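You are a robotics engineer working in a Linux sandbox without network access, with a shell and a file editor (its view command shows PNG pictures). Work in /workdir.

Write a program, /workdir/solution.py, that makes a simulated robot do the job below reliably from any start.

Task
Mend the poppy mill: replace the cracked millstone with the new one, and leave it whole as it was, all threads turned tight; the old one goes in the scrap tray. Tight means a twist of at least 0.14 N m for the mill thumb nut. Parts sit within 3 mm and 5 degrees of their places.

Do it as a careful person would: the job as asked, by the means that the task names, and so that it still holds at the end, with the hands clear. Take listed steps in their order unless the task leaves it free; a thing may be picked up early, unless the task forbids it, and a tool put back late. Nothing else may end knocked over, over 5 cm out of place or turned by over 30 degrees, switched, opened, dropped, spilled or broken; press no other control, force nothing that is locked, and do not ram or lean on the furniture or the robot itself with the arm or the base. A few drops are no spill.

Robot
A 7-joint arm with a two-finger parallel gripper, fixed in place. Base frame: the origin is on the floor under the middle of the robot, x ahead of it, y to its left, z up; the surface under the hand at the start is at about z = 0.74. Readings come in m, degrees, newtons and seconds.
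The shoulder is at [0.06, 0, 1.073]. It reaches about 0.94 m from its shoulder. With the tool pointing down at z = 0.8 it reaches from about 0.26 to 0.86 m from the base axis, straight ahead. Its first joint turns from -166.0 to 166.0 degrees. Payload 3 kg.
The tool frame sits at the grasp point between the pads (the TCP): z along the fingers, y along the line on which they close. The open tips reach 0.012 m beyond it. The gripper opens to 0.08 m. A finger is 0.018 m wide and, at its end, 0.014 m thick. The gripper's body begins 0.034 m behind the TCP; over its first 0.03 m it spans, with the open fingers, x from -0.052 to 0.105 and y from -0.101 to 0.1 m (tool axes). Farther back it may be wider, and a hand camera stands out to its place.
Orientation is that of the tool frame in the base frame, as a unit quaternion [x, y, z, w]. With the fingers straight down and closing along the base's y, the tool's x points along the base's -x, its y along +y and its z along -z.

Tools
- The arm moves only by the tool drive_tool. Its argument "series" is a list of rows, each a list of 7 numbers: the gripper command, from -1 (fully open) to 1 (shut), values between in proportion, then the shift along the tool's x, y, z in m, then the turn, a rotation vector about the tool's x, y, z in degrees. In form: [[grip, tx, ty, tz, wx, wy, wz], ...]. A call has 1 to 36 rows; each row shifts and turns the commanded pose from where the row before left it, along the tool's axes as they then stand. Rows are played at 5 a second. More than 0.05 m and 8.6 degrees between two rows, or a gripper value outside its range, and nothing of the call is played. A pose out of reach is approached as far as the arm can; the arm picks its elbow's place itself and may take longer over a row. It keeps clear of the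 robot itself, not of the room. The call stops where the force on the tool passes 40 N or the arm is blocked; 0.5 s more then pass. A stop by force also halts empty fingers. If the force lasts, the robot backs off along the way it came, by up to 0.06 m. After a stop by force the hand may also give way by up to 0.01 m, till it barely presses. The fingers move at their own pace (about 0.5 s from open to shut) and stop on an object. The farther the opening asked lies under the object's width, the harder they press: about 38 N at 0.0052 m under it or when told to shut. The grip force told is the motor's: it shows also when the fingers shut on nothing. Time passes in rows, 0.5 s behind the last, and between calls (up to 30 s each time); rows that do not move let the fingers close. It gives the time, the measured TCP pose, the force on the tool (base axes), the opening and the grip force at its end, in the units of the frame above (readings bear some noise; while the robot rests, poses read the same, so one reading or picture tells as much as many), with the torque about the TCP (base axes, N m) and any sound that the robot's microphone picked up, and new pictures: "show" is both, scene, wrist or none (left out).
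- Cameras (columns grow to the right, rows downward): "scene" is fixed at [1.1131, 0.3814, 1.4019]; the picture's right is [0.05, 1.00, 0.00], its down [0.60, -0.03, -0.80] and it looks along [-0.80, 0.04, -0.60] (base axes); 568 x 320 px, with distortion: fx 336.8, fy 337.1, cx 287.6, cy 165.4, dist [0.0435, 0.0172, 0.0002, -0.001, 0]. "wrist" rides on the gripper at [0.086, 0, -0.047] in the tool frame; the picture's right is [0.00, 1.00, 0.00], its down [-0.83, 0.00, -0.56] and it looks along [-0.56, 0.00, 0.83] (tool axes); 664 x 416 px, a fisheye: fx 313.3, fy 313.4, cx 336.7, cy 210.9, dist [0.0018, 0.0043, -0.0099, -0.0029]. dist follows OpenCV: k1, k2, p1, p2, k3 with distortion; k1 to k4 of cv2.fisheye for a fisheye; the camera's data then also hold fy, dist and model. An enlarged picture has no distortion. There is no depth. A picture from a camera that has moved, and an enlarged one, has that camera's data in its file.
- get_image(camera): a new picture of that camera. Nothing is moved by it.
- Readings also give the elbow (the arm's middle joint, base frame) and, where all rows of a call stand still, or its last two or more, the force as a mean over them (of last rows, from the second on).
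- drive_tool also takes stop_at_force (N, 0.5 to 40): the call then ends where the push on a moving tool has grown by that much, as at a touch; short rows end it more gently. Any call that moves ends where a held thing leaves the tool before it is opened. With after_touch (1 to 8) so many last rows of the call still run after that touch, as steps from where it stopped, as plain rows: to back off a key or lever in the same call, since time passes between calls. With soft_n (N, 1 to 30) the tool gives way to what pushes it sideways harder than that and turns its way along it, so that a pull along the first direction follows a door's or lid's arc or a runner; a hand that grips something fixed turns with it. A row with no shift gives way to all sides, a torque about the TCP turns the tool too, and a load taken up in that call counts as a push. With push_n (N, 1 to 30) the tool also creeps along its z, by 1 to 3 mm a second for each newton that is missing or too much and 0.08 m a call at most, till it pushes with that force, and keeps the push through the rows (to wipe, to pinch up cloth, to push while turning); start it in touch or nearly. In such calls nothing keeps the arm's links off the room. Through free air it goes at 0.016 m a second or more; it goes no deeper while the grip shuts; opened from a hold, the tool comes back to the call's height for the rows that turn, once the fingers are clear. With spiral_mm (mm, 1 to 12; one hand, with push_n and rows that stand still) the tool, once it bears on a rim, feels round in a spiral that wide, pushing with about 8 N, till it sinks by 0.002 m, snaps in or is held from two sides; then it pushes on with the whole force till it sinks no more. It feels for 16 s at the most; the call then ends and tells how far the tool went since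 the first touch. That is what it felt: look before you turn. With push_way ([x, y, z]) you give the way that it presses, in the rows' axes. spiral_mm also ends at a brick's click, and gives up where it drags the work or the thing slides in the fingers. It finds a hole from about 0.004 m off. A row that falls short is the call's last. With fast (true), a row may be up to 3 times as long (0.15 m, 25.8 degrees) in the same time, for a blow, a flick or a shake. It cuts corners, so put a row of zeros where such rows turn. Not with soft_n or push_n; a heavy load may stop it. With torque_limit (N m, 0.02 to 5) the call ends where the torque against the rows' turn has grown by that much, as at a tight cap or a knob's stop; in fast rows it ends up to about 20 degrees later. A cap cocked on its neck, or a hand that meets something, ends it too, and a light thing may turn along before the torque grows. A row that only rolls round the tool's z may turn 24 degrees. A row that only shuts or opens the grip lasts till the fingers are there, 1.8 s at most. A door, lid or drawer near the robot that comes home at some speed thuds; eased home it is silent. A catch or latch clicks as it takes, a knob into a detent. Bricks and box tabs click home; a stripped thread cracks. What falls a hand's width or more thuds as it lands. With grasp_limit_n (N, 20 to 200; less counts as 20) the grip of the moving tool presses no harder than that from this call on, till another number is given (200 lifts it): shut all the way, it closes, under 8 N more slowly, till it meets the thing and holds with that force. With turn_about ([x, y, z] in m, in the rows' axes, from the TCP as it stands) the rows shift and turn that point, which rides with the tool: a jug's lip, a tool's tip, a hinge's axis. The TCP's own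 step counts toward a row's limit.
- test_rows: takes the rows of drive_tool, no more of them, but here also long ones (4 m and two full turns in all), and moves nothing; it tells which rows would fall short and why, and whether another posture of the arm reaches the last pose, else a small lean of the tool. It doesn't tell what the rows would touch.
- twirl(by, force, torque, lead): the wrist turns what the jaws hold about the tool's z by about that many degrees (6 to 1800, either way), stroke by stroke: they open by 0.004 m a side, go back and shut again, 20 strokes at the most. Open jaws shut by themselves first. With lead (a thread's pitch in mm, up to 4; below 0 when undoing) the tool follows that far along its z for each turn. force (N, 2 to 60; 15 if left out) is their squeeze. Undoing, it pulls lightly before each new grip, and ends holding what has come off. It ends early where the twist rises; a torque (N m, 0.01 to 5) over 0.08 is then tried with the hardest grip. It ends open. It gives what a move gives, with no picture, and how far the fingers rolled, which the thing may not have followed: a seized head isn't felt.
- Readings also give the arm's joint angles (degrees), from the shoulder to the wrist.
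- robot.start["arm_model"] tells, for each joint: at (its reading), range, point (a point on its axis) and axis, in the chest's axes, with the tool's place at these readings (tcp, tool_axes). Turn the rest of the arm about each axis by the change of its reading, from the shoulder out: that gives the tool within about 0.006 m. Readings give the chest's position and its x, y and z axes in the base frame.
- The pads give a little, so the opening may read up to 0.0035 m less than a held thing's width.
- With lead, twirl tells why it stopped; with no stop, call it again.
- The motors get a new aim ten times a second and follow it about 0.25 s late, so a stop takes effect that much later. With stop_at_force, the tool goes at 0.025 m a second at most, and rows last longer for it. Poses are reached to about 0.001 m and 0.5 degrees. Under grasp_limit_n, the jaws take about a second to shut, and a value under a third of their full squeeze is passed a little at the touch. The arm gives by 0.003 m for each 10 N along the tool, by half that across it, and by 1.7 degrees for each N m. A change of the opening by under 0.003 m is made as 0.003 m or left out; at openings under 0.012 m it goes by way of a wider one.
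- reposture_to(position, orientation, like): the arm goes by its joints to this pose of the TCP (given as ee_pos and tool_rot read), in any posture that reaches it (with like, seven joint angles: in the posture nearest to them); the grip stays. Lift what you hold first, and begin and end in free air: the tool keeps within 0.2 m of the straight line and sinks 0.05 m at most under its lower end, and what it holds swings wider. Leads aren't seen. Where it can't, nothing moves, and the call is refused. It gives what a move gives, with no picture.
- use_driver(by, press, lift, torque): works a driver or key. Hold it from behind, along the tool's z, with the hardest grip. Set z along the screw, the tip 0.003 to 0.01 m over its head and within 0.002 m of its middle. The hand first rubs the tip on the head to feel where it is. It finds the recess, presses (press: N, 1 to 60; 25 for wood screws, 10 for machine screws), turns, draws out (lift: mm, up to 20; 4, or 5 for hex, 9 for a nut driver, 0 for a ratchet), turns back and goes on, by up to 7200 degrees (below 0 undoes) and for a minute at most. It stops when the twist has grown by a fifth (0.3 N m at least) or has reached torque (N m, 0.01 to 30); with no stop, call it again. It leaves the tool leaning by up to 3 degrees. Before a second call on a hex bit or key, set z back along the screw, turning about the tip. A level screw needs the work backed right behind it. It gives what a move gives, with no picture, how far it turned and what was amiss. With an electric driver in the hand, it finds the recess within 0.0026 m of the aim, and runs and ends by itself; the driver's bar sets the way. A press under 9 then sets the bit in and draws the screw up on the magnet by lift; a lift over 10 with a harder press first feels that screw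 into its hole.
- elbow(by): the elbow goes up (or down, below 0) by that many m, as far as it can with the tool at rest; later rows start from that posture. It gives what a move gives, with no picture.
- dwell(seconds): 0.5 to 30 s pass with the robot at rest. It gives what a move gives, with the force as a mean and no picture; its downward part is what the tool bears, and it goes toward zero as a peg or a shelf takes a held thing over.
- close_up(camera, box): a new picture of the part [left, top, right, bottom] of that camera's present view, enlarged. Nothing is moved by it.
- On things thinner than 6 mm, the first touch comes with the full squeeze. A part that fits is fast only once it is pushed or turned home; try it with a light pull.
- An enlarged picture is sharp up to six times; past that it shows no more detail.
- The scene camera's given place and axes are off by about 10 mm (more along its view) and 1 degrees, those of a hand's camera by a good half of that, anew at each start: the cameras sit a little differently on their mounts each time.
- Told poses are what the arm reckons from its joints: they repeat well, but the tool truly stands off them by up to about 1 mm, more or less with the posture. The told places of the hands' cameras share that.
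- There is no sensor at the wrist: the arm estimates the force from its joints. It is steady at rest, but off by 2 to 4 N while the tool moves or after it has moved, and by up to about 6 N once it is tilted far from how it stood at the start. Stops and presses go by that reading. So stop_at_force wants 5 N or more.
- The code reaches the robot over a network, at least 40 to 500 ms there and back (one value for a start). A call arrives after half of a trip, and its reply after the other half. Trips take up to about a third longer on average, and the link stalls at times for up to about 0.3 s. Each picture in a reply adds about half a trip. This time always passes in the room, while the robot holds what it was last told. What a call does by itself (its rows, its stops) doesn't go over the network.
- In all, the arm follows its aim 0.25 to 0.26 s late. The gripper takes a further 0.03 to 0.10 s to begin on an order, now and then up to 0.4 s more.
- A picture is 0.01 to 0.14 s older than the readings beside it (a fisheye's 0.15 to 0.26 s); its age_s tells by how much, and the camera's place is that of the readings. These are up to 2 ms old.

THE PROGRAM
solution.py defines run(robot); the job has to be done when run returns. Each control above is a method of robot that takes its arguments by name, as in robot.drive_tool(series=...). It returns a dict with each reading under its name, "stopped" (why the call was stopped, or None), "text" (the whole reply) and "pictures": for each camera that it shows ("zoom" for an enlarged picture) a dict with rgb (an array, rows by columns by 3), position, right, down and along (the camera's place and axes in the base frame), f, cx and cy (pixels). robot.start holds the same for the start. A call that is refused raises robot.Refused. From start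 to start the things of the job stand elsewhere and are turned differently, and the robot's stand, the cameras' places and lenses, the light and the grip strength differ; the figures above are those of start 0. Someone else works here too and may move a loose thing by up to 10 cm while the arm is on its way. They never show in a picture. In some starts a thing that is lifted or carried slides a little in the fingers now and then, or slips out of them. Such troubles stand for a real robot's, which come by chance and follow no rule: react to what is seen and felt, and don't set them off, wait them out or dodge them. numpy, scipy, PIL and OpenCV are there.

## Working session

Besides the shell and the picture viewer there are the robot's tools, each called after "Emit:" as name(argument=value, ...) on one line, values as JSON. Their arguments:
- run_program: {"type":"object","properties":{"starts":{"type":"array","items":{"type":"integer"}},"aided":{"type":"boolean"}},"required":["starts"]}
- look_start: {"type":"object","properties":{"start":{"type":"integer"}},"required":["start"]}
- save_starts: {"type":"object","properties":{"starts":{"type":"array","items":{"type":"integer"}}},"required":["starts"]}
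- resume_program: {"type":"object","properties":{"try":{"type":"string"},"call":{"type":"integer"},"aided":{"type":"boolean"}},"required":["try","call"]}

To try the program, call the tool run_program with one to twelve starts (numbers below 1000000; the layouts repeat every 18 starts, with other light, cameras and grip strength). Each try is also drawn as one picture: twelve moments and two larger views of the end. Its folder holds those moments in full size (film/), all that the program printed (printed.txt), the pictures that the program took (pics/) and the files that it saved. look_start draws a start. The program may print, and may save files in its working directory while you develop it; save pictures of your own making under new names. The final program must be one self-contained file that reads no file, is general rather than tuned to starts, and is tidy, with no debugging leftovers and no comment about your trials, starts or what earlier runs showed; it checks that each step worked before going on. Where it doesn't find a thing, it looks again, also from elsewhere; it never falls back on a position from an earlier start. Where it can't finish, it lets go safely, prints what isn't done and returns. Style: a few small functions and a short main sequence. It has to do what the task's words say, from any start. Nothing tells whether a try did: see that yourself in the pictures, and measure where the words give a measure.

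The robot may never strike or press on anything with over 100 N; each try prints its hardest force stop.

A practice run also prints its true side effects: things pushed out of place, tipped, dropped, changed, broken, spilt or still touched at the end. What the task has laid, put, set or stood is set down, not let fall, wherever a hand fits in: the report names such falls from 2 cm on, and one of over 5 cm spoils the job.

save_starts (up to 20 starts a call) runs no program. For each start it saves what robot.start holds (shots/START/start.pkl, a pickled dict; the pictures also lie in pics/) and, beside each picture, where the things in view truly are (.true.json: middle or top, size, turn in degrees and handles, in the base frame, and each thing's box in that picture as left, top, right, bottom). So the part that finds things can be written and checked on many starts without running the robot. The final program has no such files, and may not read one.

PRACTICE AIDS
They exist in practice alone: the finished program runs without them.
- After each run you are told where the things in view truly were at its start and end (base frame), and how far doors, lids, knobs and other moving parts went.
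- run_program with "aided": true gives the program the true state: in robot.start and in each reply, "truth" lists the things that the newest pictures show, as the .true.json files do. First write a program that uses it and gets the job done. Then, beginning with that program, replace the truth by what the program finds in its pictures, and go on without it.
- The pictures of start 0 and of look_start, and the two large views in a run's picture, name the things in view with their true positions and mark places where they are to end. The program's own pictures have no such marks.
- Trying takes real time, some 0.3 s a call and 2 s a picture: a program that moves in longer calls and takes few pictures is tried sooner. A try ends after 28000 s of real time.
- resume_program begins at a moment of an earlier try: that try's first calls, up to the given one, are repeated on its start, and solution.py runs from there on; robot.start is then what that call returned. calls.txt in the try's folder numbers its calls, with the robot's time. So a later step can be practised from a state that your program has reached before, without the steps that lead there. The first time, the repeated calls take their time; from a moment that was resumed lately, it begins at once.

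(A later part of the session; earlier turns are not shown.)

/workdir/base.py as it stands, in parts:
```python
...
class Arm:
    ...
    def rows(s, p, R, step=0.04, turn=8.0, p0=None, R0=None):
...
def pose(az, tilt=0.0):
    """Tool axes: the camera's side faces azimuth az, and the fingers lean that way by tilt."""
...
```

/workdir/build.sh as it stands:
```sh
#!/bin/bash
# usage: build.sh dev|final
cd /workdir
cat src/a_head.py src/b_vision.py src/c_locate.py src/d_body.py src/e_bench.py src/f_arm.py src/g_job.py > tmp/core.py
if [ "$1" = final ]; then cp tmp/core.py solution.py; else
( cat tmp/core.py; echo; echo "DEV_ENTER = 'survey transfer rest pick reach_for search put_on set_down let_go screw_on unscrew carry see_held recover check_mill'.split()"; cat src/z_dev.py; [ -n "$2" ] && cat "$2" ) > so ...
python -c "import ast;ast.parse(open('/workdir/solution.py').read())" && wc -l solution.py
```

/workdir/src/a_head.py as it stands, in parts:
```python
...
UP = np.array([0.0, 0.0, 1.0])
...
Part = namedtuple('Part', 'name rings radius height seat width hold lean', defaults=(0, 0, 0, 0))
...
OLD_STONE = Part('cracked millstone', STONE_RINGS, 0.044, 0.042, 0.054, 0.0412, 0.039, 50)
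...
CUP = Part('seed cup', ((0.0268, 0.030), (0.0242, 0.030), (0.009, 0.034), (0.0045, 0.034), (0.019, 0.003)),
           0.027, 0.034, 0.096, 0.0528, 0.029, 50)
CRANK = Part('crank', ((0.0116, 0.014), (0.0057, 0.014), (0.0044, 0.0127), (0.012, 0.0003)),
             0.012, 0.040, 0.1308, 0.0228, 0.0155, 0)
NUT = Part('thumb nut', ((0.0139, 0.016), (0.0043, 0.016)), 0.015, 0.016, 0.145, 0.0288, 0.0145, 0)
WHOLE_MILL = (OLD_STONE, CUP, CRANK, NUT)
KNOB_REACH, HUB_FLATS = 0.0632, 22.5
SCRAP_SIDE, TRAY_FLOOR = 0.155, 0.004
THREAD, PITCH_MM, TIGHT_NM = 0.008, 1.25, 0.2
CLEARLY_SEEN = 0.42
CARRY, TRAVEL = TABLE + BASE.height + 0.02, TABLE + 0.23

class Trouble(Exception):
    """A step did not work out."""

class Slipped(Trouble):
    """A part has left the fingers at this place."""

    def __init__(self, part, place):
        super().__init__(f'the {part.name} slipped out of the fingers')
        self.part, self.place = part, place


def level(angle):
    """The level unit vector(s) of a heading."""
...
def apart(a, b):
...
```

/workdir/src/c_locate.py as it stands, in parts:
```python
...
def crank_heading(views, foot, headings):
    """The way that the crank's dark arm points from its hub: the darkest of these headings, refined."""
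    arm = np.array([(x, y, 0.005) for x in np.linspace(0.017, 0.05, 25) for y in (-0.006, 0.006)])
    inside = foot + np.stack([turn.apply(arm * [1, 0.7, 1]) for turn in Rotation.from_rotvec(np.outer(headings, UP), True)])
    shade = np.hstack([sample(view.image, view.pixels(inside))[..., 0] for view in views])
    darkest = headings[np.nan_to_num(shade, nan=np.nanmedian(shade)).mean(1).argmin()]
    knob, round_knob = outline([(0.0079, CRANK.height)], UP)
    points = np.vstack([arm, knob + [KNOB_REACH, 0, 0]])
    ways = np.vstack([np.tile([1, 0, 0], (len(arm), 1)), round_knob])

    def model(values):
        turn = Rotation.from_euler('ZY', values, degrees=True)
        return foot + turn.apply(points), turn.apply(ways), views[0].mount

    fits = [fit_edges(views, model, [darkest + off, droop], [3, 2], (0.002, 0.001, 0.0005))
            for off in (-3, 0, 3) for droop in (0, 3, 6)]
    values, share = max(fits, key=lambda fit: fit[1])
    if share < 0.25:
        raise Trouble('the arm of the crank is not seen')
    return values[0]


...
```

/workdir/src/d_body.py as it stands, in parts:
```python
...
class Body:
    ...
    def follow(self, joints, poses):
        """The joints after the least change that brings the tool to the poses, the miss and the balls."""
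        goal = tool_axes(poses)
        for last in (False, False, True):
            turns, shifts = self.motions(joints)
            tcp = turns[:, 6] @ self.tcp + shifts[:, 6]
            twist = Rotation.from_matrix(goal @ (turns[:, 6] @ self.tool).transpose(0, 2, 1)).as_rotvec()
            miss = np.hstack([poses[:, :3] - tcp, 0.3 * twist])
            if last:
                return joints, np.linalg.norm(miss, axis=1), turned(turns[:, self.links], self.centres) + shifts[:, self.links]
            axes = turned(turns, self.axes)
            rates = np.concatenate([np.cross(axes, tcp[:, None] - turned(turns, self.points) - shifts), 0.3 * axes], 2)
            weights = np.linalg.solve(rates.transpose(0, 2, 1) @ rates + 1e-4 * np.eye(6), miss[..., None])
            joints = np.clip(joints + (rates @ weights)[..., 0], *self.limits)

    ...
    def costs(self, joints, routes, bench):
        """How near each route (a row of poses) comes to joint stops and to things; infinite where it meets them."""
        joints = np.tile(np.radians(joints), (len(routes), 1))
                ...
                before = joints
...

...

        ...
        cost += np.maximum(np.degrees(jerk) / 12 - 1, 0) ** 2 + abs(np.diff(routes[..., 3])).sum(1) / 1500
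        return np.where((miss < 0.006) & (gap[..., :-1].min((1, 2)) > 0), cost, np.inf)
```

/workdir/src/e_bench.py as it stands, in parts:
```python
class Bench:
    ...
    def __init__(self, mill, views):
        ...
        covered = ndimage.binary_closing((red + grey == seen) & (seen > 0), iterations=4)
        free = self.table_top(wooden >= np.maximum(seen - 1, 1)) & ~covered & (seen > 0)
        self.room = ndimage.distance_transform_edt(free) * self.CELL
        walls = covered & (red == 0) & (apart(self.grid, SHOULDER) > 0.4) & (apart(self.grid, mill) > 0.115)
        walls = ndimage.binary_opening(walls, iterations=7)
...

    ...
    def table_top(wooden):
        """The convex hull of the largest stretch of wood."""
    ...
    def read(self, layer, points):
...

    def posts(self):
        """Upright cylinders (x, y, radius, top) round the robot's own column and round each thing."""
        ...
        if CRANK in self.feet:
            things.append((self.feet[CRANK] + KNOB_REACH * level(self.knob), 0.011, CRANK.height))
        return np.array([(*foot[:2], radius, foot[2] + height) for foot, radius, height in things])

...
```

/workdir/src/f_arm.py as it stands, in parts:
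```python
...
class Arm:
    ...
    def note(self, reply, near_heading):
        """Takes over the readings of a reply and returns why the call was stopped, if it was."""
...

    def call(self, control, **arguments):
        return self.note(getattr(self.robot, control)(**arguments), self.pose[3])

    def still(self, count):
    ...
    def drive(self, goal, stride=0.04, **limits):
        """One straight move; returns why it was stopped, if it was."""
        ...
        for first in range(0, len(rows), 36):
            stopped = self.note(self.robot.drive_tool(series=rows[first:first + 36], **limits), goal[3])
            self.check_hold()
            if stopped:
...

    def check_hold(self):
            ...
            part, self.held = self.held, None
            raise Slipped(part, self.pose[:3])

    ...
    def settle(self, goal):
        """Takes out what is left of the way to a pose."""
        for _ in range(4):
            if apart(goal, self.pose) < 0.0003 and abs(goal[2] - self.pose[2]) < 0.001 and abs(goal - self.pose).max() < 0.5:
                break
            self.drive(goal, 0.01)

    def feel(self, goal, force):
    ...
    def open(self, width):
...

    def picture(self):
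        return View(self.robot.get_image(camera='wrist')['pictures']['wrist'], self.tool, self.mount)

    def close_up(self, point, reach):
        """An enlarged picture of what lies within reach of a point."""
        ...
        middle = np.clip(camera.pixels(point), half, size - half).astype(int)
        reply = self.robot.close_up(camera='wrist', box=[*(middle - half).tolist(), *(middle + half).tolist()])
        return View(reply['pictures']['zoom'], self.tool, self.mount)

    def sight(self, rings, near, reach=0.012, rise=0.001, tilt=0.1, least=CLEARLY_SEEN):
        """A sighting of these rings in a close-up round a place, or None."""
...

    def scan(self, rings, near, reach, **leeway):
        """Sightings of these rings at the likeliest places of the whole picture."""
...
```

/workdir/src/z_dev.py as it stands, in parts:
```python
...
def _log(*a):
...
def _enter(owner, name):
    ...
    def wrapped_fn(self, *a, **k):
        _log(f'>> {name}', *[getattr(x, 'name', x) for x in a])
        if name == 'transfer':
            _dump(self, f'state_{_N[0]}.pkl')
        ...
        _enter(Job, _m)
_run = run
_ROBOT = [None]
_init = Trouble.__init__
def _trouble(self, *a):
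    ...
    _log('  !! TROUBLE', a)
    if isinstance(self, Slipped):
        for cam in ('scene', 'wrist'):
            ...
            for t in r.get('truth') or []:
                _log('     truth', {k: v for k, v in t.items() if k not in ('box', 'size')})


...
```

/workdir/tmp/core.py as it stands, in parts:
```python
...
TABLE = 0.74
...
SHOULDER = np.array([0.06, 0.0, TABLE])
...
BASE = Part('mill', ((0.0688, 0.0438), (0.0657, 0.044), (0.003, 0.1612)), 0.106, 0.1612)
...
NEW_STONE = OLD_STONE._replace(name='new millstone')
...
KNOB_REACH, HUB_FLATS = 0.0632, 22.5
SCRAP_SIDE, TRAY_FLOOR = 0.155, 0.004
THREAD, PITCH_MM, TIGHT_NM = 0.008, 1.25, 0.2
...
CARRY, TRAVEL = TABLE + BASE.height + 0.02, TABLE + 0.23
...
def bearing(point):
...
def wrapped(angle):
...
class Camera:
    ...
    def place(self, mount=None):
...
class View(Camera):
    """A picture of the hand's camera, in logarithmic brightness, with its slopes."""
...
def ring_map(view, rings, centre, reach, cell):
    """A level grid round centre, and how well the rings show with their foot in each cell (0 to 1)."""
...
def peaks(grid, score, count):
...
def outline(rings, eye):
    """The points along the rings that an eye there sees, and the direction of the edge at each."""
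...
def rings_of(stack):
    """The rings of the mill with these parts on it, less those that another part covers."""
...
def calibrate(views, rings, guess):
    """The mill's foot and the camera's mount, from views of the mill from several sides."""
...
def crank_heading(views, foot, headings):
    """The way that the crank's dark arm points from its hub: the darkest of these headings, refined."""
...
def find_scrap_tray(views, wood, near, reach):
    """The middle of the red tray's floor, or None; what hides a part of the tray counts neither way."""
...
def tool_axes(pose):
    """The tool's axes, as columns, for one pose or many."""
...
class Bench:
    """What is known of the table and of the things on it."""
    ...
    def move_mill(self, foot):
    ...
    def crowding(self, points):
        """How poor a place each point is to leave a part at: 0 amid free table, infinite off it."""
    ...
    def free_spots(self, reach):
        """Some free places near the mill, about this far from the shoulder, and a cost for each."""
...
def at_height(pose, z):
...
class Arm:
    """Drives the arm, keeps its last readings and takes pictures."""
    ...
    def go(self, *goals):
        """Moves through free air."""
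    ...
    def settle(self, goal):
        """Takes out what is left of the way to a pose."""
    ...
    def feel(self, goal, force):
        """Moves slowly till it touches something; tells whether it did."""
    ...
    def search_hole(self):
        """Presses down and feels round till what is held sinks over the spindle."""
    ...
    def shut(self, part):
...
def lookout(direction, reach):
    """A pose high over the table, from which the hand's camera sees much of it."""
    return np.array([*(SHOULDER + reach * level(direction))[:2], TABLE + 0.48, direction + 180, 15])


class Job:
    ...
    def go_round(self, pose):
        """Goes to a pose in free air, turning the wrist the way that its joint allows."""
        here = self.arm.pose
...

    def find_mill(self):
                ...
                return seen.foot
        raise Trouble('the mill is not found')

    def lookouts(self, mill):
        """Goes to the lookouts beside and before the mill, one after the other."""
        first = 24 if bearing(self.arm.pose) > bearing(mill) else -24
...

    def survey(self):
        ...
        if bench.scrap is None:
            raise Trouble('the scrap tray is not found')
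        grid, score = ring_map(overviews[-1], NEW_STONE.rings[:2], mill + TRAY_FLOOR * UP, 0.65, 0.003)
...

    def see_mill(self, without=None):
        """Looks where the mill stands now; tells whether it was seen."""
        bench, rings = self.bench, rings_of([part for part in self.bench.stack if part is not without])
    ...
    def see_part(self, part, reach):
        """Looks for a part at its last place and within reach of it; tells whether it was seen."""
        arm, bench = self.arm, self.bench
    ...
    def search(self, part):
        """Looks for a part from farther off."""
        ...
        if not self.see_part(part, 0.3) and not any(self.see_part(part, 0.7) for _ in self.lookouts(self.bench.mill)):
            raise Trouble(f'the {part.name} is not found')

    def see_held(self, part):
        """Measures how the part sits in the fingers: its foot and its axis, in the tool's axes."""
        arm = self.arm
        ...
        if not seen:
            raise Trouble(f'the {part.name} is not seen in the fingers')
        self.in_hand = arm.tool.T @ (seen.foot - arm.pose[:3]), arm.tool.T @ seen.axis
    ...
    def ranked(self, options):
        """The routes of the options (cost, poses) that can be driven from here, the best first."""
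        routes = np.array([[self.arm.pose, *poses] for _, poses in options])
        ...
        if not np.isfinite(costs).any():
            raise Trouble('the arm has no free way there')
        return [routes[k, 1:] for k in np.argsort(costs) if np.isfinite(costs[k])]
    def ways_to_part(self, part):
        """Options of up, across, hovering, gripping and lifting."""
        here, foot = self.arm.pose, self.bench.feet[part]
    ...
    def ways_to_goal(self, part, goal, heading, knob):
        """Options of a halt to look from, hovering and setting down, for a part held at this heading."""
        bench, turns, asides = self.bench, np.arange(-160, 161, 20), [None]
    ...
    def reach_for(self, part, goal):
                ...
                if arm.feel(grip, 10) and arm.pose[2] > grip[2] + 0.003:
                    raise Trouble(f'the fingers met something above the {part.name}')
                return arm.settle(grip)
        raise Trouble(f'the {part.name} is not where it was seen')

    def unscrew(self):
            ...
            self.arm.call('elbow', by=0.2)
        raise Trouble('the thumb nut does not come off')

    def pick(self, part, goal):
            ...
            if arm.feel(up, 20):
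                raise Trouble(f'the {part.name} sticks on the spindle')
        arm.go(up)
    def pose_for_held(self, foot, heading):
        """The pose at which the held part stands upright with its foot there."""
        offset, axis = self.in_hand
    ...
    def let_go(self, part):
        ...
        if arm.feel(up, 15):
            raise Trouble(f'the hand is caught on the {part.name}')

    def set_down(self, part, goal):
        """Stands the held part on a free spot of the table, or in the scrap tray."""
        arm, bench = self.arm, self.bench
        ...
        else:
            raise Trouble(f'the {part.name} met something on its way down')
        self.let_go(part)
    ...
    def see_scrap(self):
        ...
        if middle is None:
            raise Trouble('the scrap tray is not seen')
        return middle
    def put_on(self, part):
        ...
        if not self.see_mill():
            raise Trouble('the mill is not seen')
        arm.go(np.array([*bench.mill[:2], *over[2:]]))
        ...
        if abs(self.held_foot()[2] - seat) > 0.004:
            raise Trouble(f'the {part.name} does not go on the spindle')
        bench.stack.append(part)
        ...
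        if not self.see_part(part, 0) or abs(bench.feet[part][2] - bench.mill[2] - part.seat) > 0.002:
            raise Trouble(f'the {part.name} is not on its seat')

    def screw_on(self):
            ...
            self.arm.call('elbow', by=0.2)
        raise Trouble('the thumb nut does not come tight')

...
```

```bash
cd /workdir && cp -r src tmp/src_ctx3 && python - <<'E'
import re
def sub(path, old, new, count=1):
    s=open(path).read()
    assert s.count(old)>=1, (path, old)
    open(path,'w').write(s.replace(old,new,count))

# ---- head
sub('src/a_head.py', '''WHOLE_MILL = (OLD_STONE, CUP, CRANK, NUT)
''', '''KNOB = Part('knob of the crank', ((0.0079, 0.040),), 0.011, 0.040, CRANK.seat, 0.0206, 0.032, 0)
WHOLE_MILL = (OLD_STONE, CUP, CRANK, NUT)
''')
sub('src/a_head.py', '''THREAD, PITCH_MM, TIGHT_NM = 0.008, 1.25, 0.2
CLEARLY_SEEN = 0.42
''', '''THREAD, PITCH_MM, SNUG_NM, FIRM_NM = 0.008, 1.25, 0.16, 0.25
PARTLY_SEEN, CLEARLY_SEEN = 0.42, 0.55
FINGER_ROOM = 0.022
''')
sub('src/a_head.py', '''class Slipped(Trouble):
    """A part has left the fingers at this place."""

    def __init__(self, part, place):
        super().__init__(f'the {part.name} slipped out of the fingers')
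        self.part, self.place = part, place


''', '')
sub('src/c_locate.py', "outline([(0.0079, CRANK.height)], UP)", "outline(KNOB.rings, UP)")

# ---- planner
sub('src/d_body.py', "for last in (False, False, True):", "for last in (False, False, False, True):")
sub('src/d_body.py', "(miss < 0.006) & (gap[..., :-1].min((1, 2)) > 0)", "(miss < 0.008) & (gap[..., :-1].min((1, 2)) > 0)")

# ---- bench
sub('src/e_bench.py', '''        free = self.table_top(wooden >= np.maximum(seen - 1, 1)) & ~covered & (seen > 0)
        self.room = ndimage.distance_transform_edt(free) * self.CELL
''', '''        self.top = self.table_top(wooden >= np.maximum(seen - 1, 1))
        self.room = ndimage.distance_transform_edt(self.top & ~covered & (seen > 0)) * self.CELL
''')
sub('src/e_bench.py', '''    def posts(self):''', '''    def could_hold(self, part, points):
        """Whether the part could be at these points: on the table, where nothing else stands."""
        possible = self.read(self.top, points) & (self.read(self.to_walls, points) > 0) & (apart(points, self.mill) > 0.08)
        for other, foot in self.feet.items():
            if other is not part:
                possible &= apart(points, foot) > other.radius + 0.005
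        return possible

    def knob_foot(self, heading):
        return self.feet[CRANK] + KNOB_REACH * level(heading)

    def posts(self):''')
sub('src/e_bench.py', "(self.feet[CRANK] + KNOB_REACH * level(self.knob), 0.011, CRANK.height)", "(self.knob_foot(self.knob), KNOB.radius, KNOB.height)")

# ---- arm
sub('src/f_arm.py', '''    def call(self, control, **arguments):
        return self.note(getattr(self.robot, control)(**arguments), self.pose[3])
''', '''    def ask(self, control, **arguments):
        try:
            return getattr(self.robot, control)(**arguments)
        except self.robot.Refused as refusal:
            raise Trouble(f'{control} was refused: {refusal}') from refusal

    def call(self, control, **arguments):
        return self.note(self.ask(control, **arguments), self.pose[3])
''')
sub('src/f_arm.py', '''            stopped = self.note(self.robot.drive_tool(series=rows[first:first + 36], **limits), goal[3])
''', '''            stopped = self.note(self.ask('drive_tool', series=rows[first:first + 36], **limits), goal[3])
''')
sub('src/f_arm.py', "raise Slipped(part, self.pose[:3])", "raise Trouble(f'the {part.name} slipped out of the fingers')")
sub('src/f_arm.py', '''        for _ in range(4):
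            if apart(goal, self.pose) < 0.0003 and abs(goal[2] - self.pose[2]) < 0.001 and abs(goal - self.pose).max() < 0.5:
                break
            self.drive(goal, 0.01)
''', '''        for share in (1, 0.7, 0.7, 0.7):
            way = goal - self.pose
            if np.hypot(*way[:2]) < 0.0003 and abs(way[2]) < 0.001 and abs(way).max() < 0.5:
                break
            self.drive(self.pose + share * way, 0.01)
''')
sub('src/f_arm.py', '''    def picture(self):
        return View(self.robot.get_image(camera='wrist')['pictures']['wrist'], self.tool, self.mount)
''', '''    def twirl(self, by, **limits):
        """Turns the nut along its thread; returns why that ended early, if it did, and how far the fingers rolled."""
        self.held = None
        reply = self.ask('twirl', by=by, force=20, lead=float(np.sign(by)) * PITCH_MM, **limits)
        return self.note(reply, self.pose[3]), abs(reply.get('fingers rolled', by))

    def raise_elbow(self):
        if abs(self.joints[2]) > 10:
            self.call('elbow', by=0.2)

    def picture(self):
        return View(self.ask('get_image', camera='wrist')['pictures']['wrist'], self.tool, self.mount)
''')
sub('src/f_arm.py', "reply = self.robot.close_up(camera='wrist', box=", "reply = self.ask('close_up', camera='wrist', box=")
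sub('src/f_arm.py', "tilt=0.1, least=CLEARLY_SEEN):", "tilt=0.1, least=PARTLY_SEEN):")
s=open('src/f_arm.py').read()
s=s[:s.index('    def scan(')]+'''    def scan(self, rings, near, reach, possible=None, **leeway):
        """The first sighting of these rings at the likeliest possible places of the whole picture, or None."""
        grid, score = ring_map(self.picture(), rings, near, reach, np.clip(max(rings)[0] / 12, 0.0015, 0.003))
        if possible:
            score[~possible(grid)] = -np.inf
        return next(filter(None, (self.sight(rings, spot, 0.015, **leeway) for spot in peaks(grid, score, 4))), None)
'''
open('src/f_arm.py','w').write(s)
E
grep -n "fingers rolled" runs/011_start8/log.txt | cut -c1-260; grep -n "elbow" runs/011_start8/log.txt | cut -c1-200 | head -12
```

```text
58:   TEXT mean force: [-0.22, -0.33, -1.38] | finger_force: 0.1 | fingers rolled: -900.0 | strokes: 7 
61:   TEXT mean force: [-0.29, 1.09, -0.3] | finger_force: 0.0 | fingers rolled: -810.0 | strokes: 6 
64:   TEXT finger_force: 17.8 | fingers rolled: -540.0 | strokes: 4 | stopped: it has come off its thread and is still held 
350:   TEXT mean force: [-0.83, 1.2, -1.47] | finger_force: 0.1 | fingers rolled: 900.0 | strokes: 6 
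353:   TEXT mean force: [-0.04, -0.09, -1.18] | finger_force: 0.0 | fingers rolled: 900.0 | strokes: 7 
356:   TEXT mean force: [-0.26, 0.52, -2.85] | finger_force: 0.0 | fingers rolled: 340.0 | strokes: 4 | stopped: the twist at the wrist rose to the torque asked for 
42:#29 t47.6 elbow {'by': 0.2} p[0.3526, 0.4929, 1.0203] h-11.3 l-0.0 gap0.08 F[-0.7, 1.0, -1.6] T[-0.07, 0.0, -0.06] q[43.0, 7.0, 16.0, 117.0, -2.0, 55.0, -108.0] 
59:#40 t138.4 elbow {'by': 0.2} p[0.353, 0.4932, 0.9024] h8.6 l-0.7 gap0.0448 F[0.4, 1.2, -0.2] T[-0.12, 0.11, 0.02] q[26.0, 21.0, 33.0, 121.0, -17.0, 43.0, -118.0] 
62:#42 t201.7 elbow {'by': 0.2} p[0.3528, 0.4931, 0.9057] h99.1 l-0.5 gap0.0448 F[0.0, -0.1, -0.8] T[-0.14, 0.1, -0.05] q[14.0, 26.0, 47.0, 120.0, -26.0, 45.0, -202.0] 
89:#58 t283.8 elbow {'by': 0.2} p[0.3521, 0.4939, 1.0196] h-60.9 l-0.3 gap0.0507 F[0.7, 0.7, -0.7] T[-0.09, 0.12, -0.01] q[24.0, 9.0, 37.0, 117.0, -6.0, 56.0, -55.0] 
132:#87 t338.8 elbow {'by': 0.2} p[0.3529, 0.4927, 1.0198] h-57.5 l-0.4 gap0.0448 F[-1.4, 0.8, 0.0] T[-0.15, -0.1, -0.03] q[14.0, 10.0, 47.0, 117.0, -9.0, 56.0, -57.0] 
171:#114 t398.4 elbow {'by': 0.2} p[0.3525, 0.4928, 1.0204] h150.1 l0.3 gap0.0746 F[1.3, -0.2, -1.9] T[0.12, 0.22, -0.02] q[39.0, 8.0, 21.0, 118.0, -3.0, 55.0, 91.0] 
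208:#138 t452.6 elbow {'by': 0.2} p[0.3521, 0.4924, 1.021] h150.1 l0.3 gap0.063 F[0.5, 0.4, -1.9] T[0.02, 0.17, 0.01] q[44.0, 7.0, 16.0, 117.0, -2.0, 56.0, 91.0] 
285:#189 t563.8 elbow {'by': 0.2} p[0.3535, 0.493, 1.0204] h154.0 l0.3 gap0.0744 F[0.4, 1.1, -0.4] T[-0.08, 0.08, -0.12] q[44.0, 8.0, 16.0, 117.0, -2.0, 56.0, 87.0] 
321:#210 t604.2 elbow {'by': 0.2} p[0.3529, 0.4929, 1.02] h-177.1 l-0.0 gap0.0448 F[0.1, 1.1, -1.6] T[-0.04, 0.06, -0.12] q[45.0, 8.0, 15.0, 117.0, -2.0, 55.0, 58.0] 
351:#230 t693.5 elbow {'by': 0.2} p[0.353, 0.4932, 0.9039] h-169.7 l-0.0 gap0.0451 F[-0.5, 1.1, -1.3] T[-0.07, 0.01, -0.03] q[78.0, 19.0, -18.0, 122.0, 8.0, 42.0, 44.0] 
354:#232 t759.9 elbow {'by': 0.2} p[0.3523, 0.4935, 0.9003] h-170.2 l-0.1 gap0.045 F[0.0, 0.0, -1.1] T[-0.03, 0.08, -0.06] q[78.0, 19.0, -19.0, 121.0, 8.0, 42.0, 44.0] 
```

```bash
cd /workdir && python - <<'E'
import re,glob,numpy as np
n=0
for f in sorted(glob.glob('runs/01[01]*/log.txt')):
    q=None
    for l in open(f):
        m=re.search(r' q(\[[^\]]*\])',l)
        if m:
            q2=np.array(eval(m.group(1)))
            if ' elbow ' in l:
                n+=1
                if abs(q2-q).max()>3: print(f[5:15],l.split()[0],q.astype(int),q2.astype(int))
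            q=q2
print(n)
E
grep -h ' twirl ' runs/01[01]*/log.txt | sed 's/.*twirl/twirl/; s/p\[.*q\[/q[/' | cut -c1-150 | head -50
```

```text
010_start2 #42 [  21   22   46  124  -23   44 -114] [  30   19   37  125  -17   42 -118]
010_start2 #44 [   4   33   65  123  -42   50 -202] [  10   27   58  124  -34   46 -207]
010_start2 #117 [ -12   36   87  118  -40   66 -172] [  21    6   46  121   -5   54 -195]
010_start4 #44 [ -22   28   42  116  -26   46 -202] [ -14   25   33  116  -20   44 -206]
010_start5 #46 [ 19  33  39 107 -27  50 -93] [  44   27   11  108   -8   46 -105]
010_start5 #48 [  11   37   49  106  -36   53 -199] [  24   31   33  107  -23   49 -207]
010_start5 #90 [ 10  17  48 110 -15  59 -48] [ 28  13  28 111  -7  58 -53]
011_start6 #40 [  23   18   51  130  -22   41 -114] [  34   15   39  131  -15   39 -119]
011_start6 #56 [ -17  -11   89  126   14   55 -100] [-15  -3  88 126   4  54 -93]
011_start7 #43 [ -18   37   48  106  -35   52 -199] [  -5   31   33  107  -23   48 -206]
011_start7 #45 [ -15   35   44  107  -30   50 -202] [ -10   32   39  107  -26   49 -205]
011_start7 #54 [ -21   18   50  111  -16   59 -191] [  -6   14   34  111   -9   58 -195]
011_start8 #40 [  19   24   41  121  -22   44 -114] [  26   21   33  121  -17   43 -118]
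011_start8 #42 [   4   32   58  120  -36   49 -196] [  14   26   47  120  -26   45 -202]
011_start8 #58 [  2  14  60 117 -14  57 -50] [ 24   9  37 117  -6  56 -55]
011_start9 #41 [ 33  24  37 118 -22  44 -96] [  43   22   26  119  -14   43 -101]
011_start9 #43 [  14   34   58  117  -39   50 -196] [  32   24   38  119  -22   44 -206]
011_start9 #57 [ 14  17  58 114 -16  58 -50] [ 24  13  46 114 -11  57 -54]
011_start9 #87 [ 16  16  56 114 -16  58 -60] [ 32  12  38 114  -9  56 -65]
61
twirl {'by': -900, 'force': 20, 'lead': -1.25} q[21.0, 22.0, 46.0, 124.0, -23.0, 44.0, -114.0] 
twirl {'by': -900, 'force': 20, 'lead': -1.25} q[4.0, 33.0, 65.0, 123.0, -42.0, 50.0, -202.0] 
twirl {'by': -900, 'force': 20, 'lead': -1.25} q[4.0, 31.0, 65.0, 124.0, -40.0, 49.0, -203.0] STOP it has come off its thread and is still held
twirl {'by': -900, 'force': 20, 'lead': -1.25} q[-2.0, 20.0, 22.0, 121.0, -10.0, 41.0, -143.0] 
twirl {'by': -900, 'force': 20, 'lead': -1.25} q[-9.0, 21.0, 30.0, 120.0, -14.0, 44.0, -140.0] 
twirl {'by': -900, 'force': 20, 'lead': -1.25} q[9.0, 18.0, 11.0, 120.0, -4.0, 44.0, -11.0] 
twirl {'by': -900, 'force': 20, 'lead': -1.25} q[-24.0, 24.0, 46.0, 119.0, -23.0, 47.0, -209.0] STOP it has come off its thread and is still held
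twirl {'by': -900, 'force': 20, 'lead': -1.25} q[-1.0, 23.0, 20.0, 116.0, -11.0, 44.0, -101.0] 
twirl {'by': -900, 'force': 20, 'lead': -1.25} q[-22.0, 28.0, 42.0, 116.0, -26.0, 46.0, -202.0] 
twirl {'by': -900, 'force': 20, 'lead': -1.25} q[-19.0, 26.0, 39.0, 116.0, -23.0, 46.0, -204.0] STOP it has come off its thread and is still held
twirl {'by': -900, 'force': 20, 'lead': -1.25} q[19.0, 33.0, 39.0, 107.0, -27.0, 50.0, -93.0] 
twirl {'by': -900, 'force': 20, 'lead': -1.25} q[11.0, 37.0, 49.0, 106.0, -36.0, 53.0, -199.0] 
twirl {'by': -900, 'force': 20, 'lead': -1.25} q[10.0, 37.0, 50.0, 106.0, -35.0, 53.0, -199.0] STOP it has come off its thread and is still held
twirl {'by': -900, 'force': 20, 'lead': -1.25} q[23.0, 18.0, 51.0, 130.0, -22.0, 41.0, -114.0] 
twirl {'by': -900, 'force': 20, 'lead': -1.25} q[7.0, 29.0, 68.0, 129.0, -39.0, 46.0, -203.0] 
twirl {'by': -900, 'force': 20, 'lead': -1.25} q[4.0, 30.0, 70.0, 129.0, -41.0, 48.0, -202.0] STOP it has come off its thread and is still held
twirl {'by': -900, 'force': 20, 'lead': -1.25} q[-18.0, 37.0, 48.0, 106.0, -35.0, 52.0, -199.0] 
twirl {'by': -900, 'force': 20, 'lead': -1.25} q[-15.0, 35.0, 44.0, 107.0, -30.0, 50.0, -202.0] 
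twirl {'by': -900, 'force': 20, 'lead': -1.25} q[-15.0, 34.0, 44.0, 106.0, -29.0, 51.0, -203.0] STOP it has come off its thread and is still held
twirl {'by': -900, 'force': 20, 'lead': -1.25} q[19.0, 24.0, 41.0, 121.0, -22.0, 44.0, -114.0] 
twirl {'by': -900, 'force': 20, 'lead': -1.25} q[4.0, 32.0, 58.0, 120.0, -36.0, 49.0, -196.0] 
twirl {'by': -900, 'force': 20, 'lead': -1.25} q[6.0, 29.0, 56.0, 120.0, -33.0, 48.0, -198.0] STOP it has come off its thread and is still held
twirl {'by': 900, 'force': 20, 'lead': 1.25, 'torque': 0.2} q[78.0, 19.0, -18.0, 122.0, 8.0, 42.0, 44.0] 
twirl {'by': 900, 'force': 20, 'lead': 1.25, 'torque': 0.2} q[78.0, 19.0, -19.0, 121.0, 8.0, 42.0, 44.0] 
twirl {'by': 900, 'force': 20, 'lead': 1.25, 'torque': 0.2} q[59.0, 18.0, 1.0, 121.0, -2.0, 42.0, -22.0] STOP the twist at the wrist rose to the torqu
twirl {'by': -900, 'force': 20, 'lead': -1.25} q[33.0, 24.0, 37.0, 118.0, -22.0, 44.0, -96.0] 
twirl {'by': -900, 'force': 20, 'lead': -1.25} q[14.0, 34.0, 58.0, 117.0, -39.0, 50.0, -196.0] 
twirl {'by': -900, 'force': 20, 'lead': -1.25} q[17.0, 30.0, 54.0, 118.0, -33.0, 48.0, -200.0] STOP it has come off its thread and is still held
```

```bash
cd /workdir && cat > src/g_job.py <<'E'

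# ---------------------------------------------------------------- the job

def grip_pose(part, foot, heading):
    return np.array([*(foot + part.hold * UP), heading, part.lean])


def lookout(direction, reach, turn):
    """A pose high over the table, from which the hand's camera sees much of it."""
    return np.array([*(SHOULDER + reach * level(direction))[:2], TABLE + 0.48, direction + 180 + turn, 15])


class Job:
    def __init__(self, robot):
        self.arm, self.bench, self.knob_home = Arm(robot), None, None
        self.in_hand, self.knob_in_hand = None, 0.0

    # -- getting to know the table

    def go_round(self, pose):
        """Goes to a pose in free air, turning the wrist the way that its joint allows."""
        here = self.arm.pose
        turns = np.round((here[3] - bearing(here) - 225) / 360) - np.round((pose[3] - bearing(pose) - 225) / 360)
        self.arm.go(pose + [0, 0, 0, 360 * turns, 0])

    def find_mill(self, turn):
        start = bearing(self.arm.pose)
        for aside, reach in ((0, 0.4), (0, 0.5), (-35, 0.35), (35, 0.35), (-70, 0.35), (70, 0.35)):
            self.go_round(lookout(start + aside, reach, turn))
            below = at_height(self.arm.pose[:3], TABLE)
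            seen = self.arm.scan(rings_of(WHOLE_MILL), below, 0.7, rise=0.015, tilt=1.5, least=0.3)
            if seen:
                return seen.foot
        raise Trouble('the mill is not found')

    def lookouts(self, mill, turn):
        """Goes to the lookouts beside and before the mill, one after the other."""
        first = 24 if bearing(self.arm.pose) > bearing(mill) else -24
        for aside in (first, -first, 0):
            self.go_round(lookout(bearing(mill) + aside, min(apart(mill, SHOULDER) - 0.14, 0.6), turn))
            yield

    def close_ups(self, mill, turn):
        """Enlarged pictures of the mill from several sides."""
        for side, lean, height in ((180, 0, 0.26), (100, 0, 0.21), (200, 0, 0.21), (290, 0, 0.21), (290, 45, 0.23)):
            self.go_round(np.array([*mill[:2], TABLE + height, bearing(mill) + side + turn, lean]))
            self.arm.call('dwell', seconds=0.5)
            yield self.arm.close_up(at_height(mill, TABLE + 0.08), 0.095)

    def survey(self, attempt):
        """Finds the mill, learns how the camera sits, and maps the table; each attempt looks from other sides."""
        arm, turn = self.arm, 20 * attempt
        arm.open(0.08)
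        overviews = [arm.picture() for _ in self.lookouts(self.find_mill(turn), turn)]
        mill = self.find_mill(turn)
        views = list(self.close_ups(mill, turn / 2))
        mill, arm.mount[:] = calibrate(views, rings_of(WHOLE_MILL), mill)
        bench = Bench(mill, overviews)
        bench.knob = self.knob_home = crank_heading(views, bench.feet[CRANK], np.arange(0, 360, 2.0))
        bench.scrap = find_scrap_tray(overviews, bench.wood, mill, 0.65)
        if bench.scrap is None:
            raise Trouble('the scrap tray is not found')
        grid, score = ring_map(overviews[-1], NEW_STONE.rings[:2], mill + TRAY_FLOOR * UP, 0.65, 0.003)
        bench.feet[NEW_STONE] = peaks(grid, score * bench.could_hold(NEW_STONE, grid), 1)[0]
        self.bench = bench

    # -- finding things

    def see_mill(self, without=None):
        """Looks where the mill stands now; tells whether it was seen."""
        bench, rings = self.bench, rings_of([part for part in self.bench.stack if part is not without])
        seen = self.arm.sight(rings, bench.mill) or self.arm.scan(rings, bench.mill, 0.15)
        if seen:
            bench.move_mill(seen.foot)
        return bool(seen)

    def see_scrap(self):
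        """Looks where the scrap tray stands now."""
        middle = find_scrap_tray([self.arm.picture()], self.bench.wood, self.bench.scrap, 0.14)
        if middle is None:
            raise Trouble('the scrap tray is not seen')
        self.bench.scrap = middle

    def see_knob(self, leeway):
        """Looks which way the crank points, within so many degrees of the way last known."""
        bench, foot = self.bench, self.bench.feet[CRANK]
        view = self.arm.close_up(foot + 0.02 * UP, 0.085)
        bench.knob = crank_heading([view], foot, bench.knob + np.arange(-leeway, leeway, 2.0))

    def on_spindle(self, part, z):
        """A sighting of the part on the spindle at about this height, or None."""
        outer = [ring for ring in part.rings if ring[0] > 0.006 or part is NUT]
        return self.arm.sight(outer, at_height(self.bench.mill, z), 0.001, 0.012, 5)

    def on_table(self, part, reach):
        """A sighting of the part upright on the table or in a tray, within reach of its last place, or None."""
        arm, bench = self.arm, self.bench
        near = at_height(bench.feet[part], TABLE + TRAY_FLOOR / 2)
        seen = bench.could_hold(part, near) and arm.sight(part.rings, near, rise=0.003, least=CLEARLY_SEEN)
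        return seen or arm.scan(part.rings, near, reach, lambda grid: bench.could_hold(part, grid),
                                rise=0.006, tilt=4, least=CLEARLY_SEEN)

    def see_part(self, part, reach=0.16):
        """Looks for a part at its last place and within reach of it; tells whether it was seen."""
        bench = self.bench
        if part in bench.stack:
            seen = self.see_mill(without=part) and self.on_spindle(part, bench.feet[part][2])
        else:
            seen = self.on_table(part, reach)
        if seen:
            bench.feet[part] = at_height(bench.mill, seen.foot[2]) if part in bench.stack else seen.foot
            if part is CRANK:
                self.see_knob(30 if part in bench.stack else 180)
        return bool(seen)

    def search(self, part):
        """Finds a part that is not where it was thought to be: round its last place, on the spindle, or far off."""
        bench = self.bench
        bench.stack = [other for other in bench.stack if other is not part]
        self.rest(bench.feet[part], 25)
        if self.see_part(part, 0.3):
            return
        self.rest()
        if self.see_mill():
            for z in bench.mill[2] + np.arange(part.seat, BASE.height + 0.005, 0.02):
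                seen = self.on_spindle(part, z)
                if seen:
                    bench.stack.append(part)
                    bench.feet[part] = at_height(bench.mill, seen.foot[2])
                    return self.see_knob(180) if part is CRANK else None
        if not any(self.see_part(part, 0.7) for _ in self.lookouts(bench.mill, 0)):
            raise Trouble(f'the {part.name} is not found')

    def see_held(self, part):
        """Measures how the part sits in the fingers: its foot and its axis, in the tool's axes."""
        arm = self.arm
        seen = arm.sight(part.rings, arm.pose[:3] - part.hold * UP, 0.01, 0.008, 5)
        if seen:
            self.in_hand = arm.tool.T @ (seen.foot - arm.pose[:3]), arm.tool.T @ seen.axis
        return bool(seen)

    # -- choosing routes

    def ranked(self, options):
        """The routes of the options (cost, poses) that can be driven from here, the best first."""
        routes = np.array([[self.arm.pose, *poses] for _, poses in options])
        costs = self.arm.body.costs(self.arm.joints, routes, self.bench) + [cost for cost, _ in options]
        if not np.isfinite(costs).any():
            raise Trouble('the arm has no free way there')
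        return [routes[k, 1:] for k in np.argsort(costs) if np.isfinite(costs[k])]

    def ways_to_grip(self, part, foot, headings):
        """Options of up, across, hovering, gripping and lifting."""
        here, options = self.arm.pose, []
        hover = CARRY + part.hold if foot[2] > TABLE + 0.03 else foot[2] + part.hold + 0.06
        for turn in (wrapped(np.array(headings) - here[3]) + [[-360], [0], [360]]).ravel():
            if abs(turn) < 330:
                grip = grip_pose(part, foot, here[3] + turn)
                options.append((0, [at_height(here, max(here[2], TRAVEL)), at_height(grip, TRAVEL),
                                    at_height(grip, hover), grip, at_height(grip, CARRY + part.hold)]))
        return options

    def ways_to_part(self, part):
        bench, foot = self.bench, self.bench.feet[part]
        if part is CRANK:
            headings = bench.knob + 180 + np.array([-HUB_FLATS, HUB_FLATS])
        elif part is NUT and part in bench.stack:
            headings = bearing(foot) + np.arange(110, 191, 20)
        else:
            headings = np.arange(0, 360, 12)
        return self.ways_to_grip(part, foot, headings)

    def ways_to_goal(self, part, goal, heading, knob):
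        """Options of a halt to look from, hovering and setting down, for a part held at this heading."""
        bench, turns = self.bench, np.arange(-160, 161, 20)
        if goal == 'table':
            spots = bench.free_spots(0.58 if part.lean else 0.48)
        elif goal == 'scrap':
            spots = [(bench.scrap - short * level(bearing(bench.scrap)), 50 * short) for short in (0, 0.015)]
        else:
            spots = [(bench.mill + part.seat * UP, 0)]
            if part is CRANK:
                turns = wrapped(self.knob_home - knob) + np.array([-360, 0, 360])
        options = []
        for spot, cost in spots:
            for turn in turns:
                down, extra = grip_pose(part, spot, heading + turn), 0
                if part is CRANK and goal == 'table':
                    extra = bench.crowding(spot + KNOB_REACH * level(knob + turn)) / 2
                elif part is NUT and goal == 'mill':
                    extra = (wrapped(down[3] - bearing(spot) - 290) / 90) ** 2
                over = at_height(down, CARRY + part.hold)
                halts = [over - [*(0.14 * level(down[3] + aside)), 0, 0] for aside in (-65, 65)]
                options += [(cost + extra, [halt, over, down]) for halt in (halts if part.lean and goal != 'table' else [over])]
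        return options

    def rest(self, over=None, lean=0):
        """Goes up, and then high over a place or over the mill."""
        arm, over = self.arm, self.bench.mill if over is None else over
        spot = SHOULDER + np.clip(apart(over, SHOULDER), 0.36, 0.6) * level(bearing(over))
        arm.go(at_height(arm.pose, max(arm.pose[2], TRAVEL)))
        poses = [np.array([*spot[:2], TABLE + 0.28, arm.pose[3] + turn, lean]) for turn in range(-180, 181, 20)]
        arm.go(*self.ranked([(0, [pose]) for pose in poses])[0])
        arm.raise_elbow()

    # -- handling parts

    def take_hold(self, part, grip):
        """Lowers the open fingers round the part and shuts them."""
        arm = self.arm
        arm.settle(at_height(grip, arm.pose[2]))
        if arm.feel(grip, 10) and arm.pose[2] > grip[2] + 0.003:
            raise Trouble(f'the fingers met something above the {part.name}')
        arm.settle(grip)
        arm.shut(part)

    def release(self, part, rise):
        """Opens the fingers and draws them straight up."""
        self.arm.open(part.width + FINGER_ROOM)
        if self.arm.feel(at_height(self.arm.pose, self.arm.pose[2] + rise), 15):
            raise Trouble(f'the hand is caught on the {part.name}')

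    def hover_over(self, part, goal):
        """Brings the open fingers over the part, at a heading that also suits its goal; returns the pose to grip at."""
        arm, bench = self.arm, self.bench
        for _ in range(3):
            route = self.ranked([(cost, [*way, *poses]) for way in self.ranked(self.ways_to_part(part))[:6]
                                 for cost, poses in self.ways_to_goal(part, goal, way[-1][3], bench.knob)])[0]
            arm.open(part.width + FINGER_ROOM)
            arm.go(*route[:3])
            knob = bench.knob
            if not self.see_part(part):
                break
            if apart(bench.feet[part], route[3]) < 0.015 and abs(wrapped(bench.knob - knob)) < 6:
                return grip_pose(part, bench.feet[part], route[3][3] + wrapped(bench.knob - knob))
        raise Trouble(f'the {part.name} is not where it was seen')

    def unscrew(self):
        for _ in range(6):
            if 'come off' in self.arm.twirl(-900)[0]:
                return self.arm.shut(NUT)
            self.arm.raise_elbow()
        raise Trouble('the thumb nut does not come off')

    def pick(self, part, goal):
        """Takes the part from the table or off the spindle and lifts it."""
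        arm, bench = self.arm, self.bench
        self.rest()
        self.take_hold(part, self.hover_over(part, goal))
        self.knob_in_hand = bench.knob - arm.pose[3]
        self.in_hand = arm.tool.T @ (bench.feet.pop(part) - arm.pose[:3]), arm.tool.T @ UP
        if part in bench.stack:
            bench.stack.remove(part)
            if part is NUT:
                self.unscrew()
            if arm.feel(at_height(arm.pose, CARRY + part.hold), 20):
                raise Trouble(f'the {part.name} sticks on the spindle')
        arm.go(at_height(arm.pose, CARRY + part.hold))

    def pose_for_held(self, foot, heading):
        """The pose at which the held part stands upright with its foot there."""
        offset, axis = self.in_hand
        pose = np.array([0, 0, 0, heading, np.degrees(np.arctan2(axis[0], -axis[2]))])
        pose[:3] = foot - tool_axes(pose) @ offset
        return pose

    def held_foot(self):
        return self.arm.pose[:3] + self.arm.tool @ self.in_hand[0]

    def carry(self, part, goal):
        """Brings the held part over its goal, by way of a halt to look at it; returns the pose to set it down at."""
        arm, bench = self.arm, self.bench
        halt, over, down = self.ranked(self.ways_to_goal(part, goal, arm.pose[3], arm.pose[3] + self.knob_in_hand))[0]
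        arm.go(halt)
        places = bench.mill, bench.scrap
        if goal == 'scrap':
            self.see_scrap()
        elif goal == 'mill' and not self.see_mill():
            raise Trouble('the mill is not seen')
        moved = bench.mill - places[0] + bench.scrap - places[1]
        _, over, down = self.ranked([(0, np.array([halt, over, down]) + np.outer([0, 1, 1], [*moved, 0, 0]))])[0]
        arm.go(over)
        return down

    def let_go(self, part):
        """Leaves the held part where it stands and checks that it is there."""
        arm, bench = self.arm, self.bench
        bench.feet[part] = self.held_foot()
        if part is CRANK:
            bench.knob = arm.pose[3] + self.knob_in_hand
        self.release(part, CARRY + part.hold - arm.pose[2] if part in bench.stack else 0.06)
        if not self.see_part(part):
            raise Trouble(f'the {part.name} is not seen where it was put')

    def set_down(self, part, goal):
        """Stands the held part on a free spot of the table, or in the scrap tray."""
        arm, bench = self.arm, self.bench
        down = self.carry(part, goal)
        arm.go(at_height(down, down[2] + 0.055))
        leeway = 0.004 if self.see_held(part) else 0.015
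        foot = down[:3] - part.hold * UP
        pose = self.pose_for_held(foot, down[3])
        arm.settle(at_height(pose, arm.pose[2]))
        for force in (6, 9):
            arm.feel(at_height(pose, pose[2] - 0.012), force)
            if self.held_foot()[2] < foot[2] + leeway:
                break
        else:
            bench.room[apart(bench.grid, foot) < 0.05] = 0
            raise Trouble(f'the {part.name} met something on its way down')
        self.let_go(part)
        if goal == 'scrap':
            self.see_scrap()
            if apart(bench.scrap, bench.feet[part]) > 0.035 or bench.feet[part][2] > TABLE + TRAY_FLOOR + 0.004:
                raise Trouble(f'the {part.name} is not inside the scrap tray')

    def put_on(self, part):
        """Threads the held part on the spindle and guides it down to its seat; the nut is run down its thread."""
        arm, bench = self.arm, self.bench
        heading = self.carry(part, 'mill')[3]
        if not self.see_held(part):
            raise Trouble(f'the {part.name} is not seen in the fingers')
        seat = bench.mill[2] + part.seat + THREAD * (part is NUT)
        arm.settle(self.pose_for_held(bench.mill + (BASE.height + 0.003) * UP, heading))
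        for force in (8, 12, 16):
            arm.feel(at_height(arm.pose, arm.pose[2] + seat - 0.006 - self.held_foot()[2]), force)
            if self.held_foot()[2] < seat + 0.002:
                break
            arm.search_hole()
        if abs(self.held_foot()[2] - seat) > 0.004:
            raise Trouble(f'the {part.name} does not go on the spindle')
        bench.stack.append(part)
        if part is NUT:
            self.run_nut_down()
        self.let_go(part)
        if abs(bench.feet[part][2] - bench.mill[2] - part.seat) > 0.002:
            raise Trouble(f'the {part.name} is not on its seat')

    def run_nut_down(self):
        """Turns the nut till it stops the fingers; returns how far they rolled in the last turn."""
        for _ in range(5):
            stopped, rolled = self.arm.twirl(900, torque=SNUG_NM)
            if stopped:
                return rolled
            self.arm.raise_elbow()
        raise Trouble('the thumb nut does not come tight')

    def withdraw(self):
        """Rises straight up; a part that does not come along is let go."""
        arm = self.arm
        up = at_height(arm.pose, max(arm.pose[2], TRAVEL))
        if not arm.held or arm.feel(up, 25):
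            arm.open(min(arm.gap + FINGER_ROOM, 0.08))
            arm.feel(up, 15)

    def free_hand(self):
        """Rises, and stands whatever is still held on the table."""
        self.withdraw()
        if self.arm.held:
            self.set_down(self.arm.held, 'table')

    # -- the steps

    def transfer(self, attempt, part, goal):
        """Brings a part to the table, the scrap tray or the mill; a further attempt first finds it anew."""
        if attempt:
            last = at_height(self.arm.pose[:3], TABLE)
            self.free_hand()
            self.bench.feet.setdefault(part, last)
            self.search(part)
        self.pick(part, goal)
        if goal == 'mill':
            self.put_on(part)
        else:
            self.set_down(part, goal)

    def true_crank(self):
        """Turns the crank by its knob to where it pointed at the start; the nut drags it along."""
        arm, bench = self.arm, self.bench
        route = self.ranked(self.ways_to_grip(KNOB, bench.knob_foot(bench.knob), [bench.knob, bench.knob + 180]))[0]
        arm.open(KNOB.width + FINGER_ROOM)
        arm.go(*route[:3])
        self.take_hold(KNOB, route[3])
        turn = wrapped(self.knob_home - bench.knob)
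        arm.feel(grip_pose(KNOB, bench.knob_foot(self.knob_home), route[3][3] + turn), 15)
        bench.knob = self.knob_home
        self.release(KNOB, 0.05)

    def tighten(self):
        """Turns the nut firmly, till a test turn no longer moves it."""
        arm, foot = self.arm, self.bench.feet[NUT]
        route = self.ranked(self.ways_to_grip(NUT, foot, bearing(foot) + np.arange(210, 311, 20)))[0]
        arm.open(NUT.width + FINGER_ROOM)
        arm.go(*route[:3])
        self.take_hold(NUT, route[3])
        for _ in range(4):
            arm.twirl(20, torque=FIRM_NM)
            arm.twirl(20, torque=FIRM_NM)
            if self.run_nut_down() < 4:
                return self.release(NUT, 0.05)
        raise Trouble('the thumb nut does not come tight')

    def finish(self, attempt):
        """Sets the crank straight and tightens the nut, and checks that both are so."""
        bench = self.bench
        self.withdraw()
        if not self.see_mill():
            self.rest()
        self.see_knob(45)
        if abs(wrapped(bench.knob - self.knob_home)) > 1.5:
            self.true_crank()
        self.tighten()
        if not self.see_part(NUT) or abs(bench.feet[NUT][2] - bench.mill[2] - NUT.seat) > 0.002:
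            raise Trouble('the thumb nut is not on its seat')
        self.see_knob(45)
        if abs(wrapped(bench.knob - self.knob_home)) > 3:
            raise Trouble('the crank does not point as it did')
        self.rest()


STEPS = (('look the table over', Job.survey),
         ('take off the thumb nut', Job.transfer, NUT, 'table'),
         ('take off the crank', Job.transfer, CRANK, 'table'),
         ('take off the seed cup', Job.transfer, CUP, 'table'),
         ('put the cracked millstone in the scrap tray', Job.transfer, OLD_STONE, 'scrap'),
         ('put on the new millstone', Job.transfer, NEW_STONE, 'mill'),
         ('put on the seed cup', Job.transfer, CUP, 'mill'),
         ('put on the crank', Job.transfer, CRANK, 'mill'),
         ('screw on the thumb nut', Job.transfer, NUT, 'mill'),
         ('tighten the thumb nut', Job.finish))


def succeeds(job, step, *arguments):
    """Tries a step a few times; tells whether it worked."""
    for attempt in range(5):
        try:
            step(job, attempt, *arguments)
            return True
        except Trouble as trouble:
            print(f'Trouble: {trouble}.')
    return False


def run(robot):
    job = Job(robot)
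    for done, (_, *step) in enumerate(STEPS):
        if not succeeds(job, *step):
            succeeds(job, lambda *_: job.free_hand())
            print('Not done:', '; '.join(name for name, *_ in STEPS[done:]) + '.')
            return
    print('The mill is mended.')
E
python - <<'E'
s=open('/workdir/src/z_dev.py').read()
s=s.replace("""        _log(f'>> {name}', *[getattr(x, 'name', x) for x in a])
        if name == 'transfer':""","""        _log(f'>> {name}', *[getattr(x, 'name', x) for x in a])
        if name in ('transfer', 'finish') and a[0] == 0:""")
s=s.replace("    if isinstance(self, Slipped):","    if 'slipped' in a[0]:")
s=s.replace("_run = run\n","STEPS = tuple((n, getattr(Job, f.__name__), *a) for n, f, *a in STEPS)\n_run = run\n")
s=s.replace("_log('     truth', {k: v for k, v in t.items() if k not in ('box', 'size')})","_log('     truth', {k: v for k, v in t.items() if k not in ('box', 'size')}) if cam == 'wrist' and t['name'] in a[0].replace('seed', 'brass seed').replace('crank ', 'mill crank ').replace('thumb', 'mill thumb') else None")
open('/workdir/src/z_dev.py','w').write(s)
s=open('/workdir/build.sh').read()
s=s.replace("'survey transfer rest pick reach_for search put_on set_down let_go screw_on unscrew carry see_held recover check_mill'","'survey transfer finish rest pick hover_over search put_on set_down let_go run_nut_down unscrew carry see_held true_crank tighten free_hand stand_up'")
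open('/workdir/build.sh','w').write(s)
E
./build.sh dev; python -m pyflakes tmp/core.py 2>&1 | head; cat tmp/tr.sh; cat tmp/v.py
```

```text
1198 solution.py
python3.13: No module named pyflakes
#!/bin/bash
# troubles with context
for r in "$@"; do echo "== $r"; awk '/^#/{match($0,/^#[0-9]+/); n=substr($0,2,RLENGTH-1)} /^>> transfer/{t=$0} /TROUBLE|RAISED|Error/{print n, t, $0}' /workdir/runs/$r/log.txt | cut -c1-170; done
import sys,re
# compact log viewer: v.py RUN [from_call] [to_call] [mode]
run=sys.argv[1]; a=int(sys.argv[2]) if len(sys.argv)>2 else 0; b=int(sys.argv[3]) if len(sys.argv)>3 else 9999
mode=sys.argv[4] if len(sys.argv)>4 else 'n'
n=0
for l in open(f'/workdir/runs/{run}/log.txt'):
    l=l.rstrip()
    m=re.match(r'#(\d+)',l)
    if m: n=int(m.group(1))
    if not a<=n<=b: continue
    if m:
        if 'close_up' in l or 'get_image' in l: continue
        if mode=='s' and not any(k in l for k in ('STOP','spiral','twirl','RAISED','elbow')): continue
        l=l.replace("drive_tool {'series': ","d").replace("'stop_at_force': ","sf").replace("}","").replace(", ",",").replace(".0,",",").replace(".0]","]").replace("'","")
        l=re.sub(r'STOP stopped in row \d+: the force on the tool changed.*','TOUCH',l)
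        if mode!='f': l=re.sub(r' T\[[^\]]*\]','',l)
        if mode=='n' : l=re.sub(r' q\[[^\]]*\]','',l)
    else:
        if mode=='s' and l.startswith('>>') and 'transfer' not in l: continue
        l=re.sub(r' \[\d+\.\ds\]$','',l).replace(', ',',').replace('  -- locate',f'  L{n}')
        l=re.sub(r' near\[[^\]]*\] reach\S+','',l)
    print(l[:260])
```

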